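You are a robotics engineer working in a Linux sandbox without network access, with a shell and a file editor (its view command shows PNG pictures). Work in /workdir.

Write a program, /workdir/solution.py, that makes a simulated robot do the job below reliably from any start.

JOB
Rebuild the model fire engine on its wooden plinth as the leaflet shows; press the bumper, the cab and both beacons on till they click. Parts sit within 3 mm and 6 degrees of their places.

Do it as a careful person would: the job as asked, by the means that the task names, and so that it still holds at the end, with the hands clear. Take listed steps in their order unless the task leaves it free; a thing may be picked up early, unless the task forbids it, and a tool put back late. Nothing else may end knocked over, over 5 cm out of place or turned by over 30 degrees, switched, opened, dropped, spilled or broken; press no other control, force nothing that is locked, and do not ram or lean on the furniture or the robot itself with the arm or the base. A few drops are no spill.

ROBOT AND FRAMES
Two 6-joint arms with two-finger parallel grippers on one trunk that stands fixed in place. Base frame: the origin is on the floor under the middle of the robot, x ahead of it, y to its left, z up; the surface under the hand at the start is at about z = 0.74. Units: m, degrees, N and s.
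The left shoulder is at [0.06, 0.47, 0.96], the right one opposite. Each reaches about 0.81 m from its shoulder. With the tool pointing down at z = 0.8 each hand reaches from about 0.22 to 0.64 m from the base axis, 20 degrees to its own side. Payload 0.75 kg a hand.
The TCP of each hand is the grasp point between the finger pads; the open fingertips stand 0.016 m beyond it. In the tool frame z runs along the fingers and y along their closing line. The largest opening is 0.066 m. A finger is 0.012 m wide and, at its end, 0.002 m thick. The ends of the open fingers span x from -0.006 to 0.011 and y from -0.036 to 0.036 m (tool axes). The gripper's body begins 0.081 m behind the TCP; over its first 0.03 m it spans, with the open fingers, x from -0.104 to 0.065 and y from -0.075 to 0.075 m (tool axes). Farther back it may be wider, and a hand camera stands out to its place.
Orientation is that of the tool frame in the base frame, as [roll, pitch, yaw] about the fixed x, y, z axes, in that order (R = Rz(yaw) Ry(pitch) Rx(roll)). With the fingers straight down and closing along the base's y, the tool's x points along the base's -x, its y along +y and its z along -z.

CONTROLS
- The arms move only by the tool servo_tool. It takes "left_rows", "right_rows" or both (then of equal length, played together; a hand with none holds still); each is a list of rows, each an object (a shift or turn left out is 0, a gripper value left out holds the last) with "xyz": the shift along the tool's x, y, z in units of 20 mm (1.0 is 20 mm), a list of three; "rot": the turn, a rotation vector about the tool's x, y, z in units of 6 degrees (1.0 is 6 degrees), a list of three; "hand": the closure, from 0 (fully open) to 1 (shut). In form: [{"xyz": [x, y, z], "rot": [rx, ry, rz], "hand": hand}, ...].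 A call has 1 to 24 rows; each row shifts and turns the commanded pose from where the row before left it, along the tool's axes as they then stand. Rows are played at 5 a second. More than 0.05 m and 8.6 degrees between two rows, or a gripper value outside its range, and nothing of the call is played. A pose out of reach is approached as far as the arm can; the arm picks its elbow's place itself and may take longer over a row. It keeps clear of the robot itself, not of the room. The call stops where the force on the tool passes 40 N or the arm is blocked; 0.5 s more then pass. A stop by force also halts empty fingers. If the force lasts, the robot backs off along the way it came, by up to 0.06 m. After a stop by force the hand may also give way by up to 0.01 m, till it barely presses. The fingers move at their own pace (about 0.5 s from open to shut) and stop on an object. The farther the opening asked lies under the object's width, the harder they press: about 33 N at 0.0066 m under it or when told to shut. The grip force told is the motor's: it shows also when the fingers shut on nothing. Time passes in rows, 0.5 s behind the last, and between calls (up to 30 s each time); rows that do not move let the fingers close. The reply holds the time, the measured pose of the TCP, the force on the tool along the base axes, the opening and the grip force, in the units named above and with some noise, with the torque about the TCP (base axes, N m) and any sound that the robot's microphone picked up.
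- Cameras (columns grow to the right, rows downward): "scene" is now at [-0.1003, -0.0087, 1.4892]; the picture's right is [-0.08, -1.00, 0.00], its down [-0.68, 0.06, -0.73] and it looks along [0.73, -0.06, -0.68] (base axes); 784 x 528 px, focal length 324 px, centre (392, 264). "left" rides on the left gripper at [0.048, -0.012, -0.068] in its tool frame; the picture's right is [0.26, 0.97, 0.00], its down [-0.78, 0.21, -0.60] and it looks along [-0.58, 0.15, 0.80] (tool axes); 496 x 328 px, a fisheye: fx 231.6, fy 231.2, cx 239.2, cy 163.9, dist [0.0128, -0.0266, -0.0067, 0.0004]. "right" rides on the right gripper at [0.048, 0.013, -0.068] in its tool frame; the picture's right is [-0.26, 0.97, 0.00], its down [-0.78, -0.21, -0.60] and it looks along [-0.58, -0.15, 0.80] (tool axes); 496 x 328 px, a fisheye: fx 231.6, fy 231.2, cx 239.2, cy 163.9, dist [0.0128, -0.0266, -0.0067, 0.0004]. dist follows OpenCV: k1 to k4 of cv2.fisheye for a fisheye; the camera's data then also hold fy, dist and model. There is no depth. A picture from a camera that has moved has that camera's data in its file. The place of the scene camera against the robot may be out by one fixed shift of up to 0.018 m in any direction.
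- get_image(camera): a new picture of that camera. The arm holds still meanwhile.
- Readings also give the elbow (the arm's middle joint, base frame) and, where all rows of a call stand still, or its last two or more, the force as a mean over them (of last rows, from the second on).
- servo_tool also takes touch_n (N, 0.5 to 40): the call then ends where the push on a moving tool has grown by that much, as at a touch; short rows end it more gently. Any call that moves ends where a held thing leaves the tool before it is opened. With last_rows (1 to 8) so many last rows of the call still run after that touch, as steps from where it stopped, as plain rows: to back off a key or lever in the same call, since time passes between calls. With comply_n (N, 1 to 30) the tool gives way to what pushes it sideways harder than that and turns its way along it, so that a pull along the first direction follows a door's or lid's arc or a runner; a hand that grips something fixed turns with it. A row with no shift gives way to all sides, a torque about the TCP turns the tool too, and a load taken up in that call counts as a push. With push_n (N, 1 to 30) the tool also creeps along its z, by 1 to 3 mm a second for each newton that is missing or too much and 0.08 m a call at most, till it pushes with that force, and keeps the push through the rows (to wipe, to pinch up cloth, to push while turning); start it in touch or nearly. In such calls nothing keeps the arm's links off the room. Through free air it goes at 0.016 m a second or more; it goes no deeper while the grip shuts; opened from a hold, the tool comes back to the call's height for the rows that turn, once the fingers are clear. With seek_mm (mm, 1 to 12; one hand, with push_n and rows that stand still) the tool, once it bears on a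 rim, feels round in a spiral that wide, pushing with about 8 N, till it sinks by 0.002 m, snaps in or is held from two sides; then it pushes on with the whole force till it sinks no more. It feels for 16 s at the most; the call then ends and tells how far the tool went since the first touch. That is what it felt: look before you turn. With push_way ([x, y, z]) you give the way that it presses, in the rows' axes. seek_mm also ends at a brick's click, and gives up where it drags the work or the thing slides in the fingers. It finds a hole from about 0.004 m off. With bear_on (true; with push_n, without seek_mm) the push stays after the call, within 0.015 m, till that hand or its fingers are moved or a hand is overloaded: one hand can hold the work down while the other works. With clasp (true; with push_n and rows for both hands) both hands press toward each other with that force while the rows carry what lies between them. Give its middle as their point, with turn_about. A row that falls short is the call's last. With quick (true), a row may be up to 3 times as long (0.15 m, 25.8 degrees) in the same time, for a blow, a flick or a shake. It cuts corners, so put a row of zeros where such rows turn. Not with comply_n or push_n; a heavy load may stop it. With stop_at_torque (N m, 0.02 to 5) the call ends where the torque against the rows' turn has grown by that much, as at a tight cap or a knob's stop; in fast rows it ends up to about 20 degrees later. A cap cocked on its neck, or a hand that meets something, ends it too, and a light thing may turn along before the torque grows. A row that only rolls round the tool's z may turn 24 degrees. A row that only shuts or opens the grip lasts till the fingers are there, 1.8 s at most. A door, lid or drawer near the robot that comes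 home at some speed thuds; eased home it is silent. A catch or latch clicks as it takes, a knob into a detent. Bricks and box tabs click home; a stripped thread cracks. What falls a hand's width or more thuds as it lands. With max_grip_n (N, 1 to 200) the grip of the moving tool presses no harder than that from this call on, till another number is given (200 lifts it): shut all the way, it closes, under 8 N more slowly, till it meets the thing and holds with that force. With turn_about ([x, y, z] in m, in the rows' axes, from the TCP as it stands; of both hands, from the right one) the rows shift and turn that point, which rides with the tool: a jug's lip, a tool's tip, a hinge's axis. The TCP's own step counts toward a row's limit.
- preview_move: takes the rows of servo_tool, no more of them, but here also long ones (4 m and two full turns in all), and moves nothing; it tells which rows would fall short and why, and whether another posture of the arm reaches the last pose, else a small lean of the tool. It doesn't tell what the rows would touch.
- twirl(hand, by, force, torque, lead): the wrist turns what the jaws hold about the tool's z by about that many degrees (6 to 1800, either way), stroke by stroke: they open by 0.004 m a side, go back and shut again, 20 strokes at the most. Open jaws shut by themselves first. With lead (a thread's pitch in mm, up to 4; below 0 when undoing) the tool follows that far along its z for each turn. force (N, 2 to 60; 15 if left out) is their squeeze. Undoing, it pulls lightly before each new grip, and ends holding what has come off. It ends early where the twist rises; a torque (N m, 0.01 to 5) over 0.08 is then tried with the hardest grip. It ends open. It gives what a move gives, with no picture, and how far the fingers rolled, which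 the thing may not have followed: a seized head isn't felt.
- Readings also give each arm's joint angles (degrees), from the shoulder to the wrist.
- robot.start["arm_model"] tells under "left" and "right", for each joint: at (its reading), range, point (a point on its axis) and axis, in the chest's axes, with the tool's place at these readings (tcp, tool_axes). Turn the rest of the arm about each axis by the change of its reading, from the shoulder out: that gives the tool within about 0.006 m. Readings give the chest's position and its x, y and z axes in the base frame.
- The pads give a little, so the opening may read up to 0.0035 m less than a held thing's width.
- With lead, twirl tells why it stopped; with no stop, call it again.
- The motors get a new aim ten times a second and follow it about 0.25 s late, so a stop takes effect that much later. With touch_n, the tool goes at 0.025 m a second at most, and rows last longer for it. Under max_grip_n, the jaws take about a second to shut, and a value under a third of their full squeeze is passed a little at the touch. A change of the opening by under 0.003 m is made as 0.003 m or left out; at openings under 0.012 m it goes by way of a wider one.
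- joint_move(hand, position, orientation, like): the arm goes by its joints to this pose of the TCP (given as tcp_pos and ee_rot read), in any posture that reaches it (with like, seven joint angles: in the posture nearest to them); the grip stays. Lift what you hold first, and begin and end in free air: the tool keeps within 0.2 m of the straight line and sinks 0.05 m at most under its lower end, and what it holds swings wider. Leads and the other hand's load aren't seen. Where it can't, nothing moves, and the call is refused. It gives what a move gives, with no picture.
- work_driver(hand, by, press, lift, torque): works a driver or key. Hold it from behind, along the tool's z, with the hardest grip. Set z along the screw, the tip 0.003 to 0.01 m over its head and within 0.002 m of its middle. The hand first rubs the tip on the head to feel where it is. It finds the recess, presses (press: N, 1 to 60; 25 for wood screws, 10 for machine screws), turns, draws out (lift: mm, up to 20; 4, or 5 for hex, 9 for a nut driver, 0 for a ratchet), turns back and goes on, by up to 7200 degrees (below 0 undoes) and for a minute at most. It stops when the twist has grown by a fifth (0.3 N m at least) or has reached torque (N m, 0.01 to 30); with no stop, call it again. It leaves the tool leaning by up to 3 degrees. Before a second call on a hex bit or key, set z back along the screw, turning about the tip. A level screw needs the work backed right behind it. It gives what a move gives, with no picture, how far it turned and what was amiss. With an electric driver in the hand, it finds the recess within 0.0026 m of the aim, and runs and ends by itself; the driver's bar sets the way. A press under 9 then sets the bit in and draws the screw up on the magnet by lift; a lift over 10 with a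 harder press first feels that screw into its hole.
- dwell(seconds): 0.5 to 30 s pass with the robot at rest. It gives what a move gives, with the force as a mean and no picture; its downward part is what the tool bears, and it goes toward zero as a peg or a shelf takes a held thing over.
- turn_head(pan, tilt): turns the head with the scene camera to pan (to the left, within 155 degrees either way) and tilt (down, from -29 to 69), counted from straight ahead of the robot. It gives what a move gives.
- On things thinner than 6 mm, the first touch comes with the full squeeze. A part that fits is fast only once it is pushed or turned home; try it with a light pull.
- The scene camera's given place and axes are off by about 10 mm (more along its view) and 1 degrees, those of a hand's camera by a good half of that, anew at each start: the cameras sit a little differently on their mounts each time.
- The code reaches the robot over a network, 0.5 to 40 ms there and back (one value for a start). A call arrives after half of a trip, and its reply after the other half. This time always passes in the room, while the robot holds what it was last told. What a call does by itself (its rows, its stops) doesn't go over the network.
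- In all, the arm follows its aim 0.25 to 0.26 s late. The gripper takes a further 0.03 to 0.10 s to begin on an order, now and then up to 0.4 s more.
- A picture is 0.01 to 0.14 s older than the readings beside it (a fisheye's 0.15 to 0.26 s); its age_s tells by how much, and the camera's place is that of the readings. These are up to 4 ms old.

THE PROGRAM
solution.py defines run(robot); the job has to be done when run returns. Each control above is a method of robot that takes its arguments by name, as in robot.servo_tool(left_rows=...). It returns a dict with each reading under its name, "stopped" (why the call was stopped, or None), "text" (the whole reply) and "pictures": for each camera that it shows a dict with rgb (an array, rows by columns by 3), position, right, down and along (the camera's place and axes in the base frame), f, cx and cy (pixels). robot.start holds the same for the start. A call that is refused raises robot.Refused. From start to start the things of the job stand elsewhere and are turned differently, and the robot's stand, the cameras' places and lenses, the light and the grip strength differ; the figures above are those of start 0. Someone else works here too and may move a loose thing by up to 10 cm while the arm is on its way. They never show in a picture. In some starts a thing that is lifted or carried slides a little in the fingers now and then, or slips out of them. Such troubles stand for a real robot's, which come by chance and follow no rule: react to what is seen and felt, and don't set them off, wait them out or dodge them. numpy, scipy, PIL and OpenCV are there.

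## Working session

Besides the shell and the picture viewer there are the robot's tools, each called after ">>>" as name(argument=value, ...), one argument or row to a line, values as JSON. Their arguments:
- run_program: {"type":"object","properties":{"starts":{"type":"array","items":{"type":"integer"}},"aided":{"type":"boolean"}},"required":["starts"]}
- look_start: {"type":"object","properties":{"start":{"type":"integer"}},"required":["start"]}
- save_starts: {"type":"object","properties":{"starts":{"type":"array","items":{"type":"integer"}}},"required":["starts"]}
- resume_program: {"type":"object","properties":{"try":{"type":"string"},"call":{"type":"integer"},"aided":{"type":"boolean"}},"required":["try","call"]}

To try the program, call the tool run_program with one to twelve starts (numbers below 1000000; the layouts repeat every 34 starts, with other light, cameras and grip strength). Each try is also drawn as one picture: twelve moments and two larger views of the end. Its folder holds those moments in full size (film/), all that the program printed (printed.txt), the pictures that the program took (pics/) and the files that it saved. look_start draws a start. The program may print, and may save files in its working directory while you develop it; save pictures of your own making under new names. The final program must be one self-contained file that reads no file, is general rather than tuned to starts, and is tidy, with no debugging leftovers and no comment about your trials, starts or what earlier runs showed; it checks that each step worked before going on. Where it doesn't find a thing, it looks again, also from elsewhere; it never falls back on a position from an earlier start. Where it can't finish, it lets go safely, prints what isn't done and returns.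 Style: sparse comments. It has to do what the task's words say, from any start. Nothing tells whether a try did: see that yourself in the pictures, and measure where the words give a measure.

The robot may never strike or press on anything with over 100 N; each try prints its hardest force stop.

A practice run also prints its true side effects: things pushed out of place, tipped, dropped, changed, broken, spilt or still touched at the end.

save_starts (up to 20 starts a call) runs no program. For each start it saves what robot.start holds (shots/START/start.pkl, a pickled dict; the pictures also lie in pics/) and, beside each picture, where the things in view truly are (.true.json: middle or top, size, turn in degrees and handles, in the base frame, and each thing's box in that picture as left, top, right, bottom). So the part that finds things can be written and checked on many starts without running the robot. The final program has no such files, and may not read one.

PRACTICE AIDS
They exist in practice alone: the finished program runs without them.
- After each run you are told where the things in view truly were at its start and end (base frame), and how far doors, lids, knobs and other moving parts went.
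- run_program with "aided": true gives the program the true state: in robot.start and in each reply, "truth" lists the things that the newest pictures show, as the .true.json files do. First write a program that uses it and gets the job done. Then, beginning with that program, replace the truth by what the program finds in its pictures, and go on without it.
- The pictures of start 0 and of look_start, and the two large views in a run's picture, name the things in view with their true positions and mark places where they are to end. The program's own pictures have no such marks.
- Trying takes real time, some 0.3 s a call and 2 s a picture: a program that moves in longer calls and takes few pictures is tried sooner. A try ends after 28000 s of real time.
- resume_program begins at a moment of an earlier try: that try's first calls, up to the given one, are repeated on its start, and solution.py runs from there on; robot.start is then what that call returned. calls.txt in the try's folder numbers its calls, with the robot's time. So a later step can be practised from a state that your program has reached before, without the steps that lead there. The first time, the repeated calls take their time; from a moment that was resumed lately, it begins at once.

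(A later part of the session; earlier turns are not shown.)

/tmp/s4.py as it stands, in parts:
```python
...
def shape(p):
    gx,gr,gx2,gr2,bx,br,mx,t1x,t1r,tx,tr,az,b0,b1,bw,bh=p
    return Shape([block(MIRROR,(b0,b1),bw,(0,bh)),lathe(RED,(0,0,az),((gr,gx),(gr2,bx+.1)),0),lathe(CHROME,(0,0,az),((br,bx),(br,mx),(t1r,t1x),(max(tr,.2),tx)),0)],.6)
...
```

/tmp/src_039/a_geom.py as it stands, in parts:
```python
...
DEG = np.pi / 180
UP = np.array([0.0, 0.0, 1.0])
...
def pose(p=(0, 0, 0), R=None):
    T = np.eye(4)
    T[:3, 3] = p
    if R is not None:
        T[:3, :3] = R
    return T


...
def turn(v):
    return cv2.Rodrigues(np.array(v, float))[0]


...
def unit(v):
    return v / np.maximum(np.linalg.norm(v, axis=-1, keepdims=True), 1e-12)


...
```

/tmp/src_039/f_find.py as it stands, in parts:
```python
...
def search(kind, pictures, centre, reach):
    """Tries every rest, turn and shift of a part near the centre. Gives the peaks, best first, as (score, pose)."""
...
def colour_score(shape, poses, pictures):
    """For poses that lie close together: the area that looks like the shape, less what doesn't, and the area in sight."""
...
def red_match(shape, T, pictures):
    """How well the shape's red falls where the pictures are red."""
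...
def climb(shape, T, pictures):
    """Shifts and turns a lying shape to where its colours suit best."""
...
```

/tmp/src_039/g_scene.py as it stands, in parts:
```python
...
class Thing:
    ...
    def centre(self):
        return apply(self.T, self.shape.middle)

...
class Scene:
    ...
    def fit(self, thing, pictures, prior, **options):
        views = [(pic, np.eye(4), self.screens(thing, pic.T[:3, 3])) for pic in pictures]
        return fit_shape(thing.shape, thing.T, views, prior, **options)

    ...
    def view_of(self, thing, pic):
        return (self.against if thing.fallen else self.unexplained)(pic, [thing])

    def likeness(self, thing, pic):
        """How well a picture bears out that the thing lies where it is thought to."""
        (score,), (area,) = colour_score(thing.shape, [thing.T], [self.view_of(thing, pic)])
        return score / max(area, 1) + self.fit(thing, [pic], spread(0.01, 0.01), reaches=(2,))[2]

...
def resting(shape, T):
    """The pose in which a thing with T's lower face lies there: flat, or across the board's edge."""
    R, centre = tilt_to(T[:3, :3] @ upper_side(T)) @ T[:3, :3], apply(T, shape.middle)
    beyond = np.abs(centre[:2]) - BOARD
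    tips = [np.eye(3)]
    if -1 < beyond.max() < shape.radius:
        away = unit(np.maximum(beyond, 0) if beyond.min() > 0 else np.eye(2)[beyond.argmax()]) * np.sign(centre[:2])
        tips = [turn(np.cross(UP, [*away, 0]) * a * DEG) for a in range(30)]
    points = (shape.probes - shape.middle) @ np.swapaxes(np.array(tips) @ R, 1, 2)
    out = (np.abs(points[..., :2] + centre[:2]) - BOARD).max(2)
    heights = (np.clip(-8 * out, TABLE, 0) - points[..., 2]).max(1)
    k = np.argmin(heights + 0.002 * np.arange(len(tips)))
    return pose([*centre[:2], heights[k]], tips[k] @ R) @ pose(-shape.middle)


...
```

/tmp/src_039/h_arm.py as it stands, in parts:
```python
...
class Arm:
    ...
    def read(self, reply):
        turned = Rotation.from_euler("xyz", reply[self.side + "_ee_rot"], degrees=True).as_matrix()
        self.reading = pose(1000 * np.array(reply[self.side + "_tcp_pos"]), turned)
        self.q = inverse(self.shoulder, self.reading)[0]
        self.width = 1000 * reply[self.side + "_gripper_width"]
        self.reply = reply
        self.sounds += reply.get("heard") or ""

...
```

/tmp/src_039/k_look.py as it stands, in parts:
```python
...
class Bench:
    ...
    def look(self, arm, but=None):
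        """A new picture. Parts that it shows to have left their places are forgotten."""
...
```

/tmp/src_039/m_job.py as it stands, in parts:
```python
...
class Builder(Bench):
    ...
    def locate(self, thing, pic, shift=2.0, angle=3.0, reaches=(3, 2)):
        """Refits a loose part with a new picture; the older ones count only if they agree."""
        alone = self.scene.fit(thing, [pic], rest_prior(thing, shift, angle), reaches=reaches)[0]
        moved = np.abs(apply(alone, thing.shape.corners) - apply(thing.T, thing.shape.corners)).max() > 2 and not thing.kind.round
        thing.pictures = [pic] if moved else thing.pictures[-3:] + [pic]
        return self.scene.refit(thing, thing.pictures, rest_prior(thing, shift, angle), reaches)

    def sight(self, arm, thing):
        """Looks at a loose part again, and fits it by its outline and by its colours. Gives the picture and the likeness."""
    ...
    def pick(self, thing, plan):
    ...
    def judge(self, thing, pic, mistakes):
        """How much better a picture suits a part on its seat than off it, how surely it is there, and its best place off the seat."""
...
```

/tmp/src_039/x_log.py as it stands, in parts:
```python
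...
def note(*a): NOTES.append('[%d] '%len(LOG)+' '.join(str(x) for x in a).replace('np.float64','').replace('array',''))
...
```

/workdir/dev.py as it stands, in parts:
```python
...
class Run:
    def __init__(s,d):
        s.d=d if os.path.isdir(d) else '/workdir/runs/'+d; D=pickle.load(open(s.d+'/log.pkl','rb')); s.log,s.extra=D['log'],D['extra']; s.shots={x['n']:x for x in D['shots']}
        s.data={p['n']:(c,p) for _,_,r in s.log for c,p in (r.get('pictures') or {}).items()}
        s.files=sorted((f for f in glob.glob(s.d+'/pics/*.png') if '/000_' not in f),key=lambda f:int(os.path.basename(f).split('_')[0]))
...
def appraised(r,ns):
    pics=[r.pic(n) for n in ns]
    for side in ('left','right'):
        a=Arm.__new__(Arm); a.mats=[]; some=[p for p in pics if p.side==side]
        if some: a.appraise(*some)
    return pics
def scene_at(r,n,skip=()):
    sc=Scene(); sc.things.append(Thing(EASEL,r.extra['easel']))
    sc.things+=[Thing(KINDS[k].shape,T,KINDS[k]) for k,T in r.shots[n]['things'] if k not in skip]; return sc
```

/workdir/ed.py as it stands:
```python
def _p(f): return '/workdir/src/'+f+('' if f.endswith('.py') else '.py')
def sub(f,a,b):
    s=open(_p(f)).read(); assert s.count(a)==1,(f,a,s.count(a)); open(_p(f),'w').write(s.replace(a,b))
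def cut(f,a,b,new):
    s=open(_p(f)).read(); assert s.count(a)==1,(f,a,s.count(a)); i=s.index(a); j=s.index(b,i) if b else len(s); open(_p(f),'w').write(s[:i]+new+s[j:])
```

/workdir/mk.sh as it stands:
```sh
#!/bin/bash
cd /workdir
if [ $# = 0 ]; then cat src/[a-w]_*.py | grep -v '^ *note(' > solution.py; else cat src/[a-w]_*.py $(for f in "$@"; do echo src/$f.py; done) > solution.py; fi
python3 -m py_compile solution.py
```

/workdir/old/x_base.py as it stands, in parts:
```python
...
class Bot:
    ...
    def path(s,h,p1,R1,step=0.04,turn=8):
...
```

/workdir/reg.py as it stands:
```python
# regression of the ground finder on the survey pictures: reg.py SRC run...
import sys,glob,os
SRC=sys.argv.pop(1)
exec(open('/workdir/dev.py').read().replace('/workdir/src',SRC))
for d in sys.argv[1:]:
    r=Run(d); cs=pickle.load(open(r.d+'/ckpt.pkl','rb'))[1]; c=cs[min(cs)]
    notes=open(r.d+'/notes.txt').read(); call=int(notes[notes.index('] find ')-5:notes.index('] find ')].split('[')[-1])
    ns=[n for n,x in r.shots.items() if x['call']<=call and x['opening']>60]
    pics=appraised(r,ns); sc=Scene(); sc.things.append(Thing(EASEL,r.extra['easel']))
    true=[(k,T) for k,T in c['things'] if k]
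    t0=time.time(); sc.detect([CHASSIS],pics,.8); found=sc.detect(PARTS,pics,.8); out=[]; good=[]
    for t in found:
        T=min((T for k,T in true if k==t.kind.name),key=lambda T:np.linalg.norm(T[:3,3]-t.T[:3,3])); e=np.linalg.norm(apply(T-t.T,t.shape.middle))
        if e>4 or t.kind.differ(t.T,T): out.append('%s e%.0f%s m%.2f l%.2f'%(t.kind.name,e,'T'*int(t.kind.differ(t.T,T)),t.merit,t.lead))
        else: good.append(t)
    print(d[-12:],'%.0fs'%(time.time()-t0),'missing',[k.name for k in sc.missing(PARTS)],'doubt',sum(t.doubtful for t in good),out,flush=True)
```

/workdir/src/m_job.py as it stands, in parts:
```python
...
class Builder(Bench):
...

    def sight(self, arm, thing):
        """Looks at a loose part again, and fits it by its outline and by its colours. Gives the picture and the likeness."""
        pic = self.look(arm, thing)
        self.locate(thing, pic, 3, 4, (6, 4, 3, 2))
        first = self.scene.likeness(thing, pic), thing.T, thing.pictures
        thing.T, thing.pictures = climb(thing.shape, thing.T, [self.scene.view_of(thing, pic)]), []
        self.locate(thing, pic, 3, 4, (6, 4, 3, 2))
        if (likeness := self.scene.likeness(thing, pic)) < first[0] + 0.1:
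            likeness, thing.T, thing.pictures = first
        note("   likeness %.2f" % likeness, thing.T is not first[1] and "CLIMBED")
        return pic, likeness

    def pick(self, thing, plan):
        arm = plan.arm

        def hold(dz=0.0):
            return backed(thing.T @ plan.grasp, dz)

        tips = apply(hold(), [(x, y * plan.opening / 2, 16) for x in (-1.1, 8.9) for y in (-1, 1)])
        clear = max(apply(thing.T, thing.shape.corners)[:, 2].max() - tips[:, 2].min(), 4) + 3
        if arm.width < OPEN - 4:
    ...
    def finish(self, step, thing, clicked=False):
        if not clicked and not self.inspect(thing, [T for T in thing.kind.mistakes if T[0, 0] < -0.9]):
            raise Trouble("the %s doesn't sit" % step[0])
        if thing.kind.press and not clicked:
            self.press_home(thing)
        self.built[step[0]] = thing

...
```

```bash
cd /workdir; a=$(grep -n "CKPT ladder" runs/040_start162/notes.txt | head -1 | cut -d: -f1); b=$(grep -n "CKPT locker" runs/040_start162/notes.txt | head -1 | cut -d: -f1); sed -n "${a},${b}p" runs/040_start162/notes.txt | cut -c1-200; grep -n "ladder" runs/040_start162/notes.txt | grep -E "found|SITS|RESULT" | cut -c1-200; grep -n "def ladder_solids" -A12 src/b_qkit.py
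```

```text
[832] CKPT ladder
[832] PLAN ladder right cost 2.3 width 15.0 opening 32.0 [ 170.28 -274.19    2.8 ] -> [100.69 -40.48  64.09] True [ 0.14  0.03 -0.99]
[835]    locate 105 -0.09 -0.19 -0.05 -0.66 -0.12 0.06 share 0.70 TRUTH [-9.4 -1.1  1.5] yaw -180 tilt 7/7
[835]    locate 105 -0.49 -0.25 -0.16 -0.60 0.76 -0.04 share 0.78 TRUTH [-9.  -0.9  1.7] yaw -179 tilt 7/8
[835]    likeness 1.49 False
[835]    STRAY [ 115.36 -283.75    5.  ] 56 105
[835] TROUBLE ladder things have been moved
[836] CKPT ladder
[839] find 1 missing [] []
[839]    find took 0 s
[839] PLAN ladder right cost 4.3 width 15.0 opening 32.0 [ 170.17 -274.3     2.75] -> [100.69 -40.48  64.09] True [ 0.39  0.05 -0.92]
[843]    locate 107 -0.19 -0.02 0.08 0.01 0.20 0.04 share 0.71 TRUTH [-9.2 -1.   1.4] yaw -180 tilt 7/7
[843]    locate 107 -0.17 0.16 -0.18 0.62 0.39 0.01 share 0.79 TRUTH [-9.1 -1.1  1.6] yaw 180 tilt 7/8
[843]    likeness 1.50 False
[849]    locate 108 0.06 0.10 -0.11 0.64 -0.31 -0.07 share 0.73 TRUTH [-9.3 -1.1  1.5] yaw -180 tilt 7/7
[857]    gripped 13.899999999999999 23.0
[859]    held 109 -0.03 -0.15 0.00 0.12 -0.06 0.44 0.71
[860]    astray -0.35 -0.07 -0.46 -0.19 -0.33 0.40 [-0.26 -0.18 -0.5 ]
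[865]    follow 6 match 0.71/0.56 share 0.73/0.39
[865]    in hand 110 -1.11 -0.01 3.74 0.04 -2.20 -0.11 width 13.9 TRUTH [-0.3 -6.7  0.4] yaw -180 tilt 2/2
[865]    watch chassis -0.05 -0.12 -0.00 -0.00 -0.00 0.00 0.66
[871]    follow 7 match 0.73/0.73 share 0.76/0.74
[871]    in hand 111 0.14 -0.03 0.30 0.03 -0.34 -0.08 width 13.9 TRUTH [-0.6 -6.9  0.5] yaw -180 tilt 0/0
[871]    watch chassis -0.06 -0.06 0.00 -0.00 -0.01 -0.00 0.70
[872]    down 9.3 [-0.54  1.52 10.58] [ 0.15 -0.11  0.23] [3.6, 1.6, 3.2]
[873]    down 9.3 [-1.13  0.67  9.38] [-0.04  0.06  0.44] [-12.6, -5.9, 2.5]
[874]    down 9.3 [-0.18  0.59 10.24] [0.06 0.06 0.34] [-13.3, -6.5, 2.2]
[875]    down 9.3 [ 0.6  -0.53  9.37] [-0.24  0.08 -0.15] [7.2, 3.8, 0.2]
[876]    down 9.3 [0.64 0.02 9.17] [-0.04  0.07 -0.16] [-8.8, -5.3, 1.5]
[877]    down 7.8 [-1.13 -0.17  6.62] [-0.13  0.41  0.15] [-8.0, -3.7, 1.4]
[878]    down 6.3 [ 0.62 -0.15  5.79] [-0.16 -0.36  0.26] [16.4, 9.0, -4.1]
[879]    down 4.8 [-1.3   0.13  4.94] [-0.05  0.06  0.22] [2.4, 1.2, 3.4]
[880]    down 3.3 [-1.68 -0.74  2.64] [-0.25  0.24  0.23] [-13.8, -7.3, 2.4]
[881]    down 1.8 [ 0.95 -0.39  2.66] [-0.17 -0.44  0.09] [-8.1, -4.0, 2.7]
[882]    down 0.3 [ 0.02 -0.08  0.42] [ 0.14 -0.03  0.15] [-4.8, -1.4, 2.0]
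[892]    SITS ladder 112 -0.15 0.22 0.00 -0.08 -0.20 -0.02 lead 0.73 there 0.76
[892]    RESULT ladder 112 True TRUTH [-1.1 -7.   0.2] yaw -180 tilt 0/0
[892] CKPT locker
16:[133]    found ladder [ 170. -274.    3.] 1.47 0.27 TRUTH [-9.5 -0.2  1.5] yaw 0 tilt 7/7
443:[892]    SITS ladder 112 -0.15 0.22 0.00 -0.08 -0.20 -0.02 lead 0.73 there 0.76
444:[892]    RESULT ladder 112 True TRUTH [-1.1 -7.   0.2] yaw -180 tilt 0/0
627:[1223]    SITS ladder 149 -0.23 0.07 1.27 0.10 -0.43 0.31 lead 0.45 there 0.62
628:[1223]    RESULT ladder 149 True TRUTH [-1.2 -7.6  0.1] yaw -180 tilt 0/0
89:def ladder_solids():
90-    return [*sides(block(YELLOW, 51.8, (5.4, 7.5), (8.8, 14))), *ends(block(RED, (26.5, 37.5), 6.5, (0, 7.3))),
91-            *(block(YELLOW, (8.1 * k - 0.8, 8.1 * k + 0.8), 5.9, (10.3, 11.9)) for k in range(-6, 7))]
92-
93-
94-def locker_solids():
95-    return [block(GREY, 45.1, 7.9, (0, 13.8)), *ends(block(BLACK, (19.6, 24.8), 8, (7.5, 10.8)), hole(32, 0))]
96-
97-
98-def turret_solids():
99-    return [lathe(GREY, (0, 0, 0), ((24, 0), (24, 7.3)), sides=32), block(RED, 10.6, 10.6, (6, 25.6)),
100-            pin(0, 0, 25.6, 3.1, 7.6)]
101-
```

```bash
cd /workdir; cat v3.py | head -30; ./py v3.py ladder 040_162:105 040_162:107 040_162:109 040_162:111 040_162:112 040_162:149
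```

```text
# crops with overlays round one kind: v3.py kind run:n ...
from dev import *
ims=[]; runs={}; kind=sys.argv[1]; sc=int(os.environ.get('SC',3)); S=int(os.environ.get('S',500))
for a in sys.argv[2:]:
    d,n=a.split(':')[:2]; d=d.replace('_','_start'); r=runs[d]=runs.get(d) or Run(d); n=int(n)
    im=r.show(n,sc,only=() if a.count(':')>1 else (kind,)); x=r.shots[n]; pic=r.pic(n)
    T=pic.T@inv(pic.mount)@x['load'][1] if x['load'] and x['load'][0]==kind else [T for k,T in x['things'] if k==kind][0]
    u,v=(pic.project(apply(T,KINDS[kind].shape.middle))*sc).astype(int)
    im=np.pad(im,((S,S),(S,S),(0,0))); ims.append(im[v+S//2:v+S//2+S,u+S//2:u+S//2+S])
ims+=[0*ims[0]]*(-len(ims)%3)
cv2.imwrite('v/a.png',np.vstack([np.hstack(ims[i:i+3]) for i in range(0,len(ims),3)])[:,:,::-1])
```

View /workdir/v/a.png

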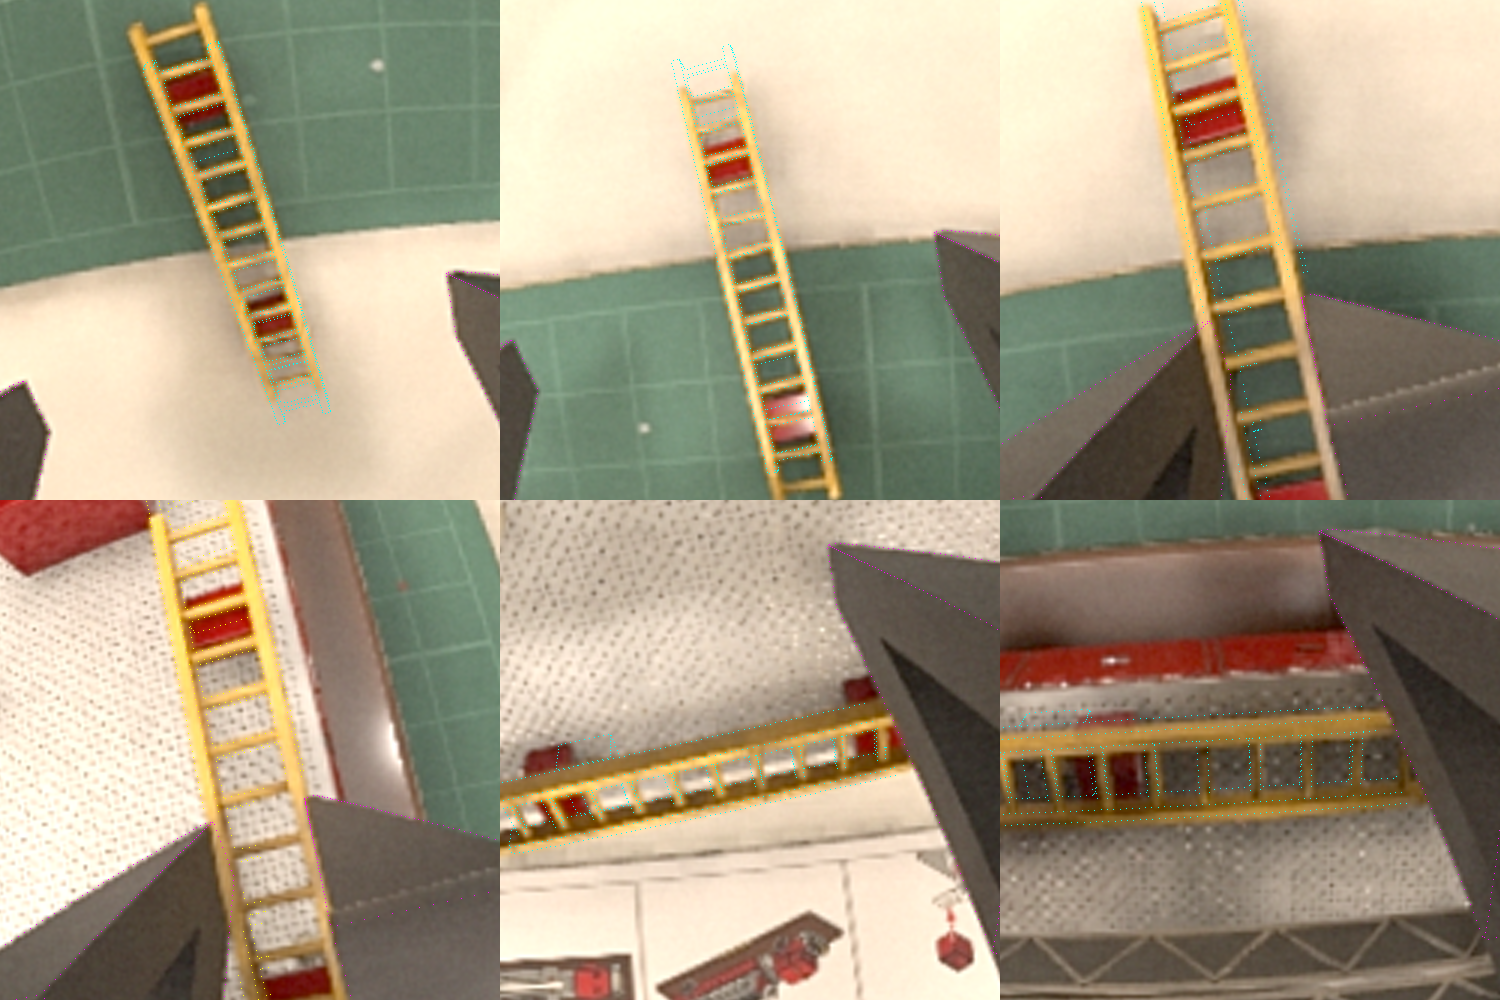

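```bash
cd /workdir; cat r7.py; cat > /tmp/e1.py <<'E'
from ed import *
cut('g_scene',"    tips = [np.eye(3)]\n","    points = (shape.probes - shape.middle)",'''    tips = [np.eye(3)]
    if abs(beyond.max()) < shape.radius:
        away = unit(np.maximum(beyond, 0) if beyond.min() > 0 else np.eye(2)[beyond.argmax()]) * np.sign(centre[:2])
        length = R[:2, (shape.size * np.linalg.norm(R[:2], axis=0)).argmax()]
        tips += [turn(np.cross(UP, [*way, 0]) * a * DEG) for way in (away, length * np.sign(length @ away)) for a in range(1, 30)]
''')
sub('g_scene',"    k = np.argmin(heights + 0.002 * np.arange(len(tips)))\n","    k = np.argmin(heights + (np.arange(len(tips)) > 0) * (1.5 if beyond.max() < -1 else 0.02))\n")
E
./py /tmp/e1.py; grep -n "def resting" -A16 src/g_scene.py; grep -n "^BOARD\|^TABLE\|BOARD," src/a_geom.py src/b_*.py src/c_pic.py | head -3
```

```text
from dev import *
def note(*a): pass
for d in sys.argv[1:]:
    r=Run(d); notes=open(r.d+'/notes.txt').read().split('\n'); out=[]
    mats={s:Arm.__new__(Arm) for s in ('left','right')}
    for a in mats.values(): a.mats=[]
    for n in range(3,22,3):
        if n in r.shots: p=r.pic(n); mats[p.side].appraise(p)
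    seen=set()
    for l in notes:
        if ' SITS ' not in l: continue
        n=int([w for w in l.split() if w.isdigit()][0]); name=l.split('SITS ')[1].split(' %d '%n)[0]
        pic=r.pic(n); mats[pic.side].appraise(pic); b=Builder.__new__(Builder); b.scene=scene_at(r,n)
        t=max((t for t in b.scene.things if t.kind and t.kind.name==name),key=lambda t:round(t.centre[2]/20)*1000-np.linalg.norm(pic.project(t.centre)-pic.centre))
        lead,there,off=b.judge(t,pic,() if name in seen else t.kind.mistakes); seen.add(name)
        if lead<.3 or there<.15: out.append('%s#%d %.2f/%.2f'%(name,n,lead,there))
    print(d,out,flush=True)
242:def resting(shape, T):
243-    """The pose in which a thing with T's lower face lies there: flat, or across the board's edge."""
244-    R, centre = tilt_to(T[:3, :3] @ upper_side(T)) @ T[:3, :3], apply(T, shape.middle)
245-    beyond = np.abs(centre[:2]) - BOARD
246-    tips = [np.eye(3)]
247-    if abs(beyond.max()) < shape.radius:
248-        away = unit(np.maximum(beyond, 0) if beyond.min() > 0 else np.eye(2)[beyond.argmax()]) * np.sign(centre[:2])
249-        length = R[:2, (shape.size * np.linalg.norm(R[:2], axis=0)).argmax()]
250-        tips += [turn(np.cross(UP, [*way, 0]) * a * DEG) for way in (away, length * np.sign(length @ away)) for a in range(1, 30)]
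251-    points = (shape.probes - shape.middle) @ np.swapaxes(np.array(tips) @ R, 1, 2)
252-    out = (np.abs(points[..., :2] + centre[:2]) - BOARD).max(2)
253-    heights = (np.clip(-8 * out, TABLE, 0) - points[..., 2]).max(1)
254-    k = np.argmin(heights + (np.arange(len(tips)) > 0) * (1.5 if beyond.max() < -1 else 0.02))
255-    return pose([*centre[:2], heights[k]], tips[k] @ R) @ pose(-shape.middle)
256-
257-
258-def rest_prior(thing, shift, angle):
src/c_pic.py:5:BOARD = np.array([170.0, 440.0])
src/c_pic.py:6:TABLE = -8.0
```

```bash
cd /workdir; cat > /tmp/lad.py <<'E'
from dev import *
import re
for d in sorted(glob.glob('runs/03[2579]_*')+glob.glob('runs/040_*')):
    if not os.path.exists(d+'/log.pkl'): continue
    r=Run(d[5:]); notes=open(r.d+'/notes.txt').read()
    if 'PLAN ladder' not in notes: continue
    part=notes[notes.rindex('PLAN ladder'):]; ns=re.findall(r'locate (\d+) .*TRUTH \[(.*?)\]',part[:1500]); 
    if not ns: continue
    n=int(ns[0][0]); out=[]
    b=Builder.__new__(Builder); b.scene=scene_at(r,n+1); t=next(t for t in b.scene.things if t.kind and t.kind.name=='ladder'); T0=t.T
    pic,=appraised(r,[n])
    for dx in (0,8.1,-8.1):
        t.T,t.pictures=T0@pose((dx,0,0)),[]; b.locate(t,pic,3,4,(3,2))
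        v=b.scene.view_of(t,pic); (s,),(a,)=colour_score(t.shape,[t.T],[v])
        out.append('%.2f+%.2f r%.2f'%(s/a,b.scene.likeness(t,pic)-s/a,red_match(t.shape,t.T,[v])))
    j=''
    m=re.search(r'SITS ladder (\d+)',part)
    if m:
        n=int(m[1]); pic,=appraised(r,[n]); b.scene=scene_at(r,n); t=next(t for t in b.scene.things if t.kind and t.kind.name=='ladder')
        j='judge %.2f %.2f'%b.judge(t,pic,t.kind.mistakes)[:2]
    print(d[5:],'e%.0f'%np.linalg.norm(np.array(ns[0][1].split(),float)),' | '.join(out),j,flush=True)
E
./py /tmp/lad.py 2>&1 | tail -42
```

```text
032_start135 e1 0.86+0.86 r0.78 | 0.74+0.79 r0.42 | 0.70+0.80 r0.43 judge 0.86 0.82
032_start142 e1 0.85+0.84 r0.83 | 0.76+0.78 r0.42 | 0.71+0.78 r0.39 judge 0.88 0.80
numpy/_core/fromnumeric.py:3860: RuntimeWarning: Mean of empty slice.
  return _methods._mean(a, axis=axis, dtype=dtype,
numpy/_core/_methods.py:144: RuntimeWarning: invalid value encountered in scalar divide
  ret = ret.dtype.type(ret / rcount)
032_start144 e1 nan+nan r0.75 | nan+nan r0.27 | nan+nan r0.38 judge 0.96 0.86
032_start146 e1 0.84+0.77 r0.72 | 0.73+0.72 r0.29 | 0.75+0.72 r0.40 judge 0.76 0.81
032_start154 e0 0.89+0.81 r0.84 | 0.72+0.74 r0.36 | 0.76+0.75 r0.40 judge 0.84 0.80
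032_start161 e1 0.86+0.80 r0.74 | 0.80+0.80 r0.27 | 0.80+0.74 r0.41 judge 0.87 0.81
035_start136 e1 0.88+0.81 r0.84 | 0.76+0.75 r0.41 | 0.72+0.75 r0.38 judge 0.97 0.80
035_start137 e1 0.86+0.86 r0.82 | 0.70+0.77 r0.37 | 0.74+0.79 r0.40 judge 1.13 0.80
035_start139 e0 0.86+0.77 r0.77 | 0.88+0.77 r0.38 | 0.77+0.72 r0.41 judge 0.97 0.86
035_start158 e1 0.85+0.81 r0.84 | 0.73+0.74 r0.41 | 0.72+0.75 r0.40 judge 0.90 0.82
035_start159 e1 0.88+0.84 r0.83 | 0.79+0.77 r0.41 | 0.71+0.77 r0.34 judge 0.78 0.84
037_start141 e1 0.86+0.84 r0.85 | 0.73+0.78 r0.38 | 0.72+0.78 r0.37 judge 0.92 0.84
037_start143 e1 0.88+0.83 r0.84 | 0.72+0.77 r0.36 | 0.70+0.77 r0.38 judge 1.05 0.84
037_start173 e1 0.86+0.80 r0.77 | 0.82+0.77 r0.30 | 0.77+0.73 r0.40 judge 0.95 0.85
037_start174 e1 0.84+0.82 r0.73 | 0.78+0.77 r0.36 | 0.82+0.82 r0.28 judge 0.88 0.82
037_start186 e3 0.65+0.40 r0.64 | 0.56+0.39 r0.26 | 0.60+0.63 r0.09 judge nan nan
039_start151 e0 0.86+0.85 r0.83 | 0.71+0.78 r0.42 | 0.71+0.78 r0.39 judge 0.90 0.85
039_start179 e2 0.81+0.75 r0.73 | 0.76+0.73 r0.20 | 0.76+0.69 r0.48 judge 0.94 0.78
039_start181 e1 0.87+0.85 r0.84 | 0.72+0.78 r0.35 | 0.71+0.79 r0.39 judge 0.87 0.85
039_start182 e2 0.82+0.77 r0.77 | 0.71+0.71 r0.35 | 0.73+0.73 r0.32 judge 1.00 0.81
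039_start183 e1 0.83+0.75 r0.83 | 0.71+0.68 r0.36 | 0.75+0.68 r0.49 judge 0.79 0.78
039_start184 e1 0.86+0.81 r0.81 | 0.71+0.75 r0.30 | 0.69+0.73 r0.26 judge 0.92 0.81
040_start153 e2 0.85+0.84 r0.81 | 0.71+0.77 r0.35 | 0.69+0.78 r0.28 judge 1.10 0.83
040_start155 e2 0.83+0.77 r0.73 | 0.71+0.73 r0.33 | 0.77+0.72 r0.47 judge 0.79 0.84
040_start156 e1 0.85+0.86 r0.82 | 0.74+0.79 r0.37 | 0.71+0.79 r0.34 judge 0.90 0.78
040_start157 e1 0.86+0.84 r0.77 | 0.81+0.82 r0.33 | 0.76+0.78 r0.42 judge 0.93 0.82
040_start160 e1 0.87+0.87 r0.85 | 0.72+0.79 r0.36 | 0.71+0.79 r0.41 judge 0.85 0.80
040_start162 e9 0.73+0.79 r0.33 | 0.84+0.85 r0.73 | 0.59+0.72 r-0.39 judge -1.20 0.81
```

```bash
cd /workdir; cat > /tmp/e1.py <<'E'
from ed import *
cut('m_job',"    def sight(self, arm, thing):","    def pick(self, thing, plan):",'''    def sight(self, arm, thing):
        """Looks at a loose part again, and fits it by its outline and by its colours. Gives the picture and the likeness."""
        pic = self.look(arm, thing)
        views = [self.scene.view_of(thing, pic)]

        def fitted(start, pictures, credit=0.0):
            thing.T, thing.pictures = start, pictures
            self.locate(thing, pic, 3, 4, (6, 4, 3, 2))
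            likeness = self.scene.likeness(thing, pic)
            return likeness + 0.6 * red_match(thing.shape, thing.T, views) + credit, likeness, thing.T, thing.pictures

        fits = [fitted(thing.T, thing.pictures, 0.1)]
        starts = [climb(thing.shape, thing.T, views)] + [thing.T @ T for T in thing.kind.mistakes if T[0, 0] > 0.99]
        _, likeness, thing.T, thing.pictures = max(fits + [fitted(T, []) for T in starts], key=lambda fit: fit[0])
        note("   likeness %.2f" % likeness, thing.T is not fits[0][2] and "CLIMBED")
        return pic, likeness

''')
sub('m_job',"[T for T in thing.kind.mistakes if T[0, 0] < -0.9]","[T for T in thing.kind.mistakes if abs(T[0, 0]) > 0.99]")
E
./py /tmp/e1.py; sed -n 227,330p runs/040_start155/notes.txt | grep -v "watch" | cut -c1-150 | awk '!/down/ || NR%3==0'
```

```text
[533] PLAN bell left cost 1.1 width 11.6 opening 32.0 [ 50.43 305.72   8.35] -> [102.65 163.36  41.9 ] True [-0.22  0.13 -0.97]
[536]    locate 101 -0.11 -0.10 0.00 -0.00 -0.00 -0.03 share 0.66 TRUTH [-0.2 -0.6 -0.1] yaw -165 tilt 0/0
[536]    locate 101 -0.15 -0.04 -0.00 0.00 -0.00 -0.00 share 0.65 TRUTH [ 0.  -0.5 -0.1] yaw -165 tilt 0/0
[536]    likeness 1.49 False
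[542]    locate 102 -0.04 0.03 0.00 -0.00 -0.00 -0.02 share 0.68 TRUTH [-0.1 -0.6 -0.1] yaw -165 tilt 0/0
[551]    gripped 9.4 22.3
[553]    held 103 -0.09 -0.01 -0.03 0.00 0.02 0.00 0.22
[554]    astray 0.75 -0.05 1.61 0.30 0.20 -0.01 [ 0.72 -0.01  1.6 ]
[558]    follow 0 match 0.31/0.31 share 0.17/0.17
[558]    in hand 104 0.01 0.00 0.00 -0.00 0.00 -0.00 width 9.4 TRUTH [ 1.8  0.8 -0.3] yaw -157 tilt 4/0
[561]    follow 0 match 0.41/0.41 share 0.26/0.26
[561]    in hand 105 -0.01 -0.01 -0.00 -0.01 0.00 -0.00 width 9.4 TRUTH [ 2.   0.3 -0.1] yaw -156 tilt 4/0
[564]    down 8.4 [ 0.88 -1.3   8.06] [ 0.05 -0.03 -0.08] [-12.8, 14.6, 2.0]
[567]    down 8.4 [ 0.39 -1.61  8.16] [-0.14 -0.06 -0.24] [16.8, -17.2, -4.6]
[570]    down 5.4 [ 0.24 -0.37  6.43] [-0.16  0.04  0.05] [-8.1, 9.2, 2.6]
[573]    down 5.4 [ 0.86 -0.52  6.09] [-0.4  -0.3  -0.04] [0.4, -1.5, 7.6]
[576]    down 3.9 [ 0.42 -0.29  6.17] [-0.13 -0.16  0.04] [-7.7, 8.1, 7.3]
[579]    down 5.4 [-0.02  0.17  6.16] [ 0.34  0.03 -0.32] [-5.1, 6.2, 6.5]
[582]    down 0.9 [1.13 0.17 5.72] [ 0.08 -0.72 -0.35] [5.8, -5.6, 13.2]
[589]    look left 106 True 0.22 -0.86 1.76 0.09 0.10 -0.17
[589]    follow 7 match 0.29/0.29 share 0.35/0.29
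[589]    in hand 106 0.50 -0.01 0.23 -0.01 -0.14 -0.00 width 9.2 TRUTH [ 1.3 -0.  -0.2] yaw -156 tilt 1/0
[591]    down 8.4 [-0.64 -0.07  6.24] [ 0.49  0.19 -0.45] [3.4, -3.2, -5.7]
[594]    down 8.4 [-0.26 -0.34  8.92] [0.08 0.21 0.06] [1.0, -0.7, -6.8]
[597]    down 8.4 [ 0.75 -0.12  9.21] [-0.01  0.2  -0.26] [-8.1, 8.4, -2.1]
[600]    down 8.4 [ 0.48 -0.93  8.72] [-0.49  0.    0.4 ] [13.2, -14.3, -4.0]
[603]    down 3.9 [0.17 0.06 5.79] [-0.14 -0.22 -0.25] [-13.5, 13.3, 4.4]
[606]    down -0.6 [ 1.45 -1.16  5.61] [-0.34 -0.76 -0.14] [4.5, -4.1, 14.8]
[613]    follow 1 match 0.36/0.35 share 0.34/0.31
[613]    in hand 107 0.20 -0.00 -0.72 -0.01 0.00 -0.00 width 9.2 TRUTH [ 1.8  0.3 -0.3] yaw -156 tilt 1/0
[614]    down 8.4 [ 1.   -0.45  9.04] [-0.05 -0.22  0.29] [-12.2, 12.7, 1.9]
[617]    down 8.4 [ 0.15 -1.94  8.86] [ 0.08 -0.29 -0.49] [-7.6, 8.9, 1.2]
[620]    down 8.4 [ 0.45 -0.19  8.06] [ 0.17 -0.27 -0.37] [-11.5, 13.2, 2.1]
[623]    down 3.9 [ 1.43 -0.52  6.65] [-0.23 -0.35  0.42] [16.2, -15.9, -2.3]
[626]    down 6.9 [-0.03  0.73  6.71] [ 0.13 -0.07 -0.28] [1.4, -3.1, -3.8]
[629]    down 6.9 [ 0.46 -0.    6.81] [ 0.12 -0.08  0.13] [0.6, -1.1, -1.5]
[632]    down 6.9 [-1.4   0.87  6.76] [0.09 0.12 0.02] [-13.8, 14.0, 1.7]
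[635]    down 6.9 [0.57 0.04 6.91] [ 0.14 -0.07 -0.27] [8.6, -8.9, -4.2]
[638]    down 2.4 [0.41 0.07 6.42] [-0.33 -0.26 -0.02] [0.2, -3.2, 11.4]
[647]    follow 7 match 0.29/0.29 share 0.37/0.35
[647]    in hand 108 0.15 -0.00 0.08 -0.01 -0.10 -0.00 width 9.2 TRUTH [1.4 0.1 0.4] yaw -156 tilt 1/0
[650]    down 8.4 [0.13 0.56 7.27] [0.06 0.23 0.33] [-13.5, 14.2, 2.0]
[653]    down 6.9 [0.57 0.4  6.89] [-0.02  0.12  0.2 ] [10.3, -10.3, -5.0]
[656]    down 6.9 [0.37 0.35 7.29] [-0.11  0.1   0.17] [1.6, -1.0, 2.7]
```

```bash
cd /workdir; S=400 SC=4 ./py v3.py bell 040_155:102 040_155:103 040_155:104 040_155:106 040_155:124 040_155:125; grep -h -A6 "PLAN bell" runs/03[2579]*/notes.txt runs/040*/notes.txt | grep -E "gripped" | awk '{printf "%.1f ",$3}'; echo; grep -h -A8 "PLAN bell" runs/03[2579]*/notes.txt runs/040*/notes.txt | grep -E " held" | awk '{printf "%s ",$NF}'; echo; sed -n 607,618p runs/040_start155/notes.txt | cut -c1-150; grep -n "def bell_solids" -A5 src/b_qkit.py; grep -n "^PAD\|^FINGER\|^FAN" -A2 src/b_qkit.py; grep -n "def fan" -A8 src/b_qkit.py
```

```text
9.7 10.9 11.2 12.0 11.9 10.7 12.0 12.1 12.2 11.4 11.0 12.1 11.2 11.0 11.4 11.5 11.5 11.2 11.2 11.3 12.0 11.9 11.2 10.1 9.3 11.9 12.0 9.7 9.4 11.2 11.1 9.2 11.1 9.1 
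0.73 0.36 0.38 0.40 0.66 0.29 0.43 0.18 0.45 0.41 0.30 0.50 0.58 0.29 0.00 0.32 0.59 0.72 [] 0.42 0.38 0.67 0.21 0.59 0.53 0.64 0.24 0.25 0.79 0.22 0.67 0.52 0.68 0.60 0.63 
[985] PLAN bell left cost 1.1 width 11.6 opening 32.0 [-102.05  361.07    8.35] -> [101.86 163.2   41.93] True [-0.23  0.13 -0.97]
[988]    locate 122 -0.31 -0.03 -0.00 -0.00 -0.00 -0.02 share 0.60 TRUTH [ 1.5 -0.1 -0.1] yaw -156 tilt 0/0
[988]    locate 122 -2.02 0.00 -0.00 -0.00 -0.00 -0.00 share 0.61 TRUTH [ 1.5 -0.1 -0.1] yaw -151 tilt 0/0
[988]    likeness 1.53 False
[994]    locate 123 0.01 0.01 0.00 0.00 -0.00 -0.01 share 0.62 TRUTH [ 1.5 -0.1 -0.1] yaw -156 tilt 0/0
[1004]    gripped 11.2 20.4
[1006]    held 124 -0.01 0.03 -0.00 -0.00 -0.00 0.00 0.67
[1007]    astray 0.69 0.06 0.02 -0.17 0.03 -0.02 [0.68 0.03 0.02]
[1011]    follow 7 match 0.37/0.33 share 0.48/0.37
[1011]    in hand 125 0.21 -0.03 0.41 -0.02 -0.71 -0.00 width 9.5 TRUTH [-0.9 -0.3 -4.8] yaw -143 tilt 2/1
[1011]    watch chassis 0.03 0.12 -0.00 -0.00 0.00 0.01 0.51
[1011]    watch carrier 0.07 0.01 0.00 0.00 0.00 -0.00 0.61
53:def bell_solids():
54-    return [lathe(BRASS, (0, 0, 0), rings) for rings in (((6.4, 0), (6.4, 1.9), (5.4, 4.3)),
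55-            ((5.4, 3.3), (5.4, 9.8), (4, 13.4)), ((1.5, 12.4), (1.5, 16.7)))]
56-
57-
58-def interior_solids():
122:PAD = np.array([3.9, 0, 13.5])
123:FAN = np.array([pose(R=ry(a) @ rz(b)) @ pose(-PAD) for a in np.arange(0, 360, 7.5) * DEG for b in (0, np.pi)])
124-
125-
--
265:FINGER = Shape([
266-    (BLACK, np.array([(x, y, 16) for x in (-1.1, 8.9) for y in (0, 1.7)]
267-                     + [(x, y, -36) for x in (-19.6, 18.9) for y in (5, 25)])),
--
270:FINGERTIP = Shape(FINGER.solids[:1])
271-BODY = Shape([(BLACK, np.vstack([block(BLACK, 19, 75, (-90, -80))[1], block(BLACK, (-26, 29), 75, (-104, -96))[1]])),
272-              block(BLACK, (-104, -20), 24, (-175, -84)), block(BLACK, (20, 66), 26, (-100, -64)),
126:def fan(at, axis):
127-    """The tool poses, from all round, whose jaws close on this point along this axis."""
128-    y, x = np.eye(3)["xy".index(axis)], np.eye(3)["yx".index(axis)]
129-    return pose(at, np.stack([x, y, np.cross(x, y)], 1)) @ FAN
130-
131-
132-def upper_side(T):
133-    """The axis of a thing at T that points up most nearly."""
134-    return np.sign(T[2, :3]) * np.eye(3)[np.abs(T[2, :3]).argmax()]
```

View /workdir/v/a.png

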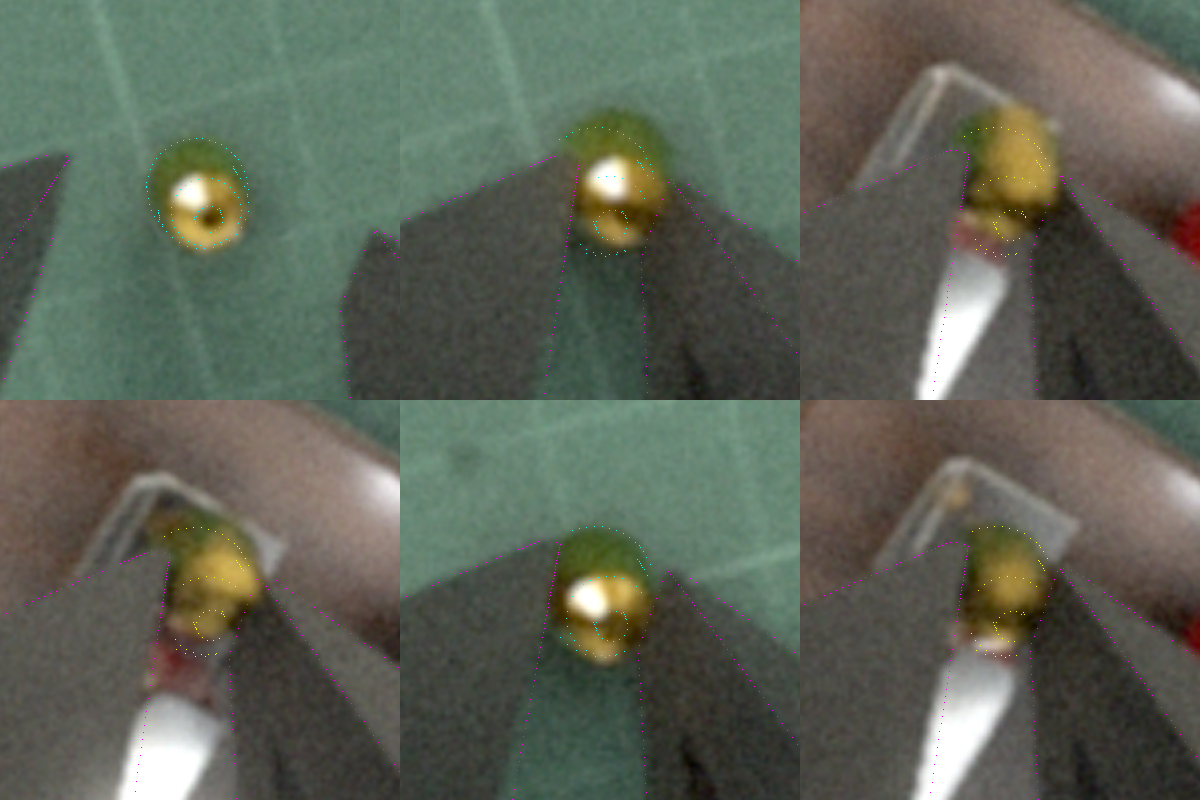

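```bash
cd /workdir; sed -n 195,670p runs/040_start155/notes.txt | grep -E "watch|look left|RESULT|SITS|PLAN" | cut -c1-110 | awk '{printf "%s\n",$0}' | head -64; sed -n 227,597p runs/040_start155/notes.txt | grep -B1 -E "follow|look left" | grep down | cut -c1-50
```

```text
[476] PLAN siren left cost 1.8 width 15.0 opening 32.0 [-118.25  121.77    9.47] -> [ 42.43 163.91  41.93] Tru
[500]    watch chassis -0.13 0.06 -0.00 -0.01 -0.00 -0.01 0.60
[500]    watch carrier -0.05 -0.07 -0.00 0.00 -0.00 0.03 0.52
[503]    watch chassis -0.10 -0.02 -0.01 -0.01 -0.01 -0.04 0.58
[503]    watch carrier -0.02 0.17 0.00 -0.00 -0.00 0.02 0.47
[525]    SITS siren 98 0.02 -0.05 0.86 0.14 0.03 -0.00 lead -0.07 there 0.57
[529]    SITS siren 99 0.05 0.06 0.62 -0.13 0.07 0.01 lead -0.21 there 0.76
[533]    SITS siren 100 -0.10 0.02 0.48 -0.06 -0.11 -0.02 lead 1.42 there 0.71
[533]    RESULT siren 100 True TRUTH [ 0.  -0.8  0.9] yaw 0 tilt 0/0
[533] PLAN bell left cost 1.1 width 11.6 opening 32.0 [ 50.43 305.72   8.35] -> [102.65 163.36  41.9 ] True [-
[558]    watch chassis 0.10 0.12 0.00 0.00 0.00 -0.01 0.34
[558]    watch carrier -0.04 -0.05 0.00 0.00 0.00 -0.01 0.56
[561]    watch chassis 0.31 0.11 0.00 0.00 -0.00 0.08 0.36
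[561]    watch carrier -0.06 -0.09 0.00 0.00 -0.00 -0.03 0.47
[589]    look left 106 True 0.22 -0.86 1.76 0.09 0.10 -0.17
[589]    watch chassis 0.28 0.06 0.00 0.00 -0.00 0.12 0.37
[589]    watch carrier -0.10 -0.14 0.00 0.00 -0.00 -0.05 0.48
[613]    watch chassis 0.32 -0.03 0.00 0.00 -0.00 0.22 0.37
[613]    watch carrier 0.02 -0.05 0.00 0.00 -0.00 -0.01 0.54
[647]    watch chassis 0.29 -0.09 0.00 0.00 -0.00 0.21 0.46
[647]    watch carrier 0.22 -0.07 -0.00 0.00 0.00 -0.00 0.56
[678]    watch chassis 0.11 -0.13 0.00 0.00 0.00 0.17 0.51
[678]    watch carrier 0.21 -0.00 -0.00 0.00 0.00 0.01 0.58
[708]    watch chassis 0.08 -0.04 0.00 0.00 0.00 0.10 0.51
[708]    watch carrier 0.26 0.01 -0.00 0.00 0.00 0.01 0.63
[738]    watch chassis 0.12 0.17 0.00 -0.00 0.00 0.06 0.51
[738]    watch carrier 0.05 -0.06 0.00 0.00 0.00 -0.01 0.40
[766]    watch chassis 0.20 0.08 0.00 -0.00 0.00 0.01 0.53
[766]    watch carrier 0.32 -0.09 0.00 0.00 0.00 -0.02 0.59
[800]    watch chassis 0.16 0.03 0.00 -0.00 0.00 0.05 0.51
[800]    watch carrier -0.07 -0.04 -0.00 -0.00 0.00 -0.01 0.52
[829]    watch chassis 0.09 -0.04 0.00 0.00 0.00 0.02 0.50
[829]    watch carrier 0.06 -0.07 -0.00 -0.00 0.00 -0.02 0.62
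[859]    watch chassis 0.05 -0.11 0.00 0.00 0.00 0.02 0.51
[859]    watch carrier -0.03 -0.04 -0.00 -0.00 -0.00 -0.01 0.43
[893]    watch chassis -0.01 0.07 -0.00 -0.00 0.00 0.04 0.52
[893]    watch carrier 0.01 -0.07 -0.00 0.00 0.00 -0.02 0.61
[922]    watch chassis -0.24 0.01 0.00 0.00 -0.00 0.00 0.49
[922]    watch carrier -0.12 0.02 -0.00 -0.00 0.00 0.00 0.63
[954]    watch chassis -0.22 -0.18 0.00 0.00 0.00 0.04 0.50
[954]    watch carrier 0.00 0.08 -0.00 0.00 0.00 0.01 0.56
[985] PLAN bell left cost 1.1 width 11.6 opening 32.0 [-102.05  361.07    8.35] -> [101.86 163.2   41.93] True
[1011]    watch chassis 0.03 0.12 -0.00 -0.00 0.00 0.01 0.51
[1011]    watch carrier 0.07 0.01 0.00 0.00 0.00 -0.00 0.61
[1019]    watch chassis 0.05 0.03 -0.00 -0.00 0.00 0.03 0.51
[1019]    watch carrier -0.01 -0.03 -0.00 0.00 0.00 -0.02 0.55
[1050]    watch chassis -0.18 -0.09 0.00 0.00 0.00 -0.05 0.44
[1050]    watch carrier -0.04 0.01 -0.00 0.00 -0.00 0.01 0.31
[1078]    SITS bell 128 -0.13 -0.05 0.69 0.03 -0.12 -0.00 lead 0.76 there 0.82
[1078]    RESULT bell 128 True TRUTH [-1.5 -0.2  0.9] yaw -145 tilt 0/0
[583]    down -0.6 [1.34 0.1  5.61] [-0.01 -0.73 -
[606]    down -0.6 [ 1.45 -1.16  5.61] [-0.34 -0.7
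[639]    down 0.9 [0.54 0.05 6.44] [-0.31 -0.35 -0
[761]    down 0.9 [1.26 0.07 7.46] [-0.2  -0.42  0
```

```bash
cd /workdir; (./py reg.py /workdir/src 040_start162 038_start150 039_start179 039_start184 040_start153 040_start155 040_start157 040_start160 037_start173 037_start174 > /tmp/r_a.txt &  ./py reg.py /tmp/src_039 040_start162 038_start150 039_start179 039_start184 040_start153 040_start155 040_start157 040_start160 037_start173 037_start174 > /tmp/r_b.txt; wait); cat /tmp/r_a.txt; echo; cat /tmp/r_b.txt
```

```text
040_start162 28s missing [] doubt 3 ['ladder e8T m1.47 l0.31']
038_start150 26s missing [] doubt 5 ['bumper e81T m1.17 l0.33']
039_start179 25s missing [] doubt 3 ['locker e4 m1.49 l0.03', 'basket boom e7T m1.49 l0.14']
039_start184 25s missing [] doubt 4 []
040_start153 28s missing [] doubt 2 []
040_start155 25s missing ['siren'] doubt 4 ['turret e93T m1.60 l0.19']
040_start157 23s missing [] doubt 1 []
040_start160 25s missing [] doubt 3 []
037_start173 25s missing [] doubt 1 ['panel e4T m0.84 l0.11', 'siren e3T m0.83 l0.01']
037_start174 25s missing [] doubt 2 ['bumper e5T m0.81 l0.26']

040_start162 26s missing [] doubt 3 ['ladder e8T m1.29 l0.14']
038_start150 24s missing [] doubt 5 ['ladder e8T m1.41 l0.04', 'bumper e81T m1.17 l0.33']
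039_start179 23s missing [] doubt 3 ['locker e4 m1.49 l0.03', 'basket boom e7T m1.49 l0.14']
039_start184 23s missing [] doubt 4 []
040_start153 29s missing [] doubt 2 []
040_start155 25s missing ['siren'] doubt 4 ['turret e93T m1.60 l0.19']
040_start157 20s missing [] doubt 1 []
040_start160 25s missing [] doubt 3 []
037_start173 22s missing [] doubt 1 ['panel e4T m0.84 l0.16', 'siren e3T m0.83 l0.01']
037_start174 26s missing [] doubt 2 ['bumper e5T m0.81 l0.26']
```

```bash
cd /workdir; sed -i 's/^CHANCE=.*/CHANCE=0.3/' src/y2.py; ./mk.sh x_log && timeout 500 ./py fake2.py 11 2>&1 | tail -1; ./mk.sh x_log y2; rm -rf /tmp/src_041; cp -r src /tmp/src_041
```

```text
built 16 calls 1717 pictures 308 troubles []
```

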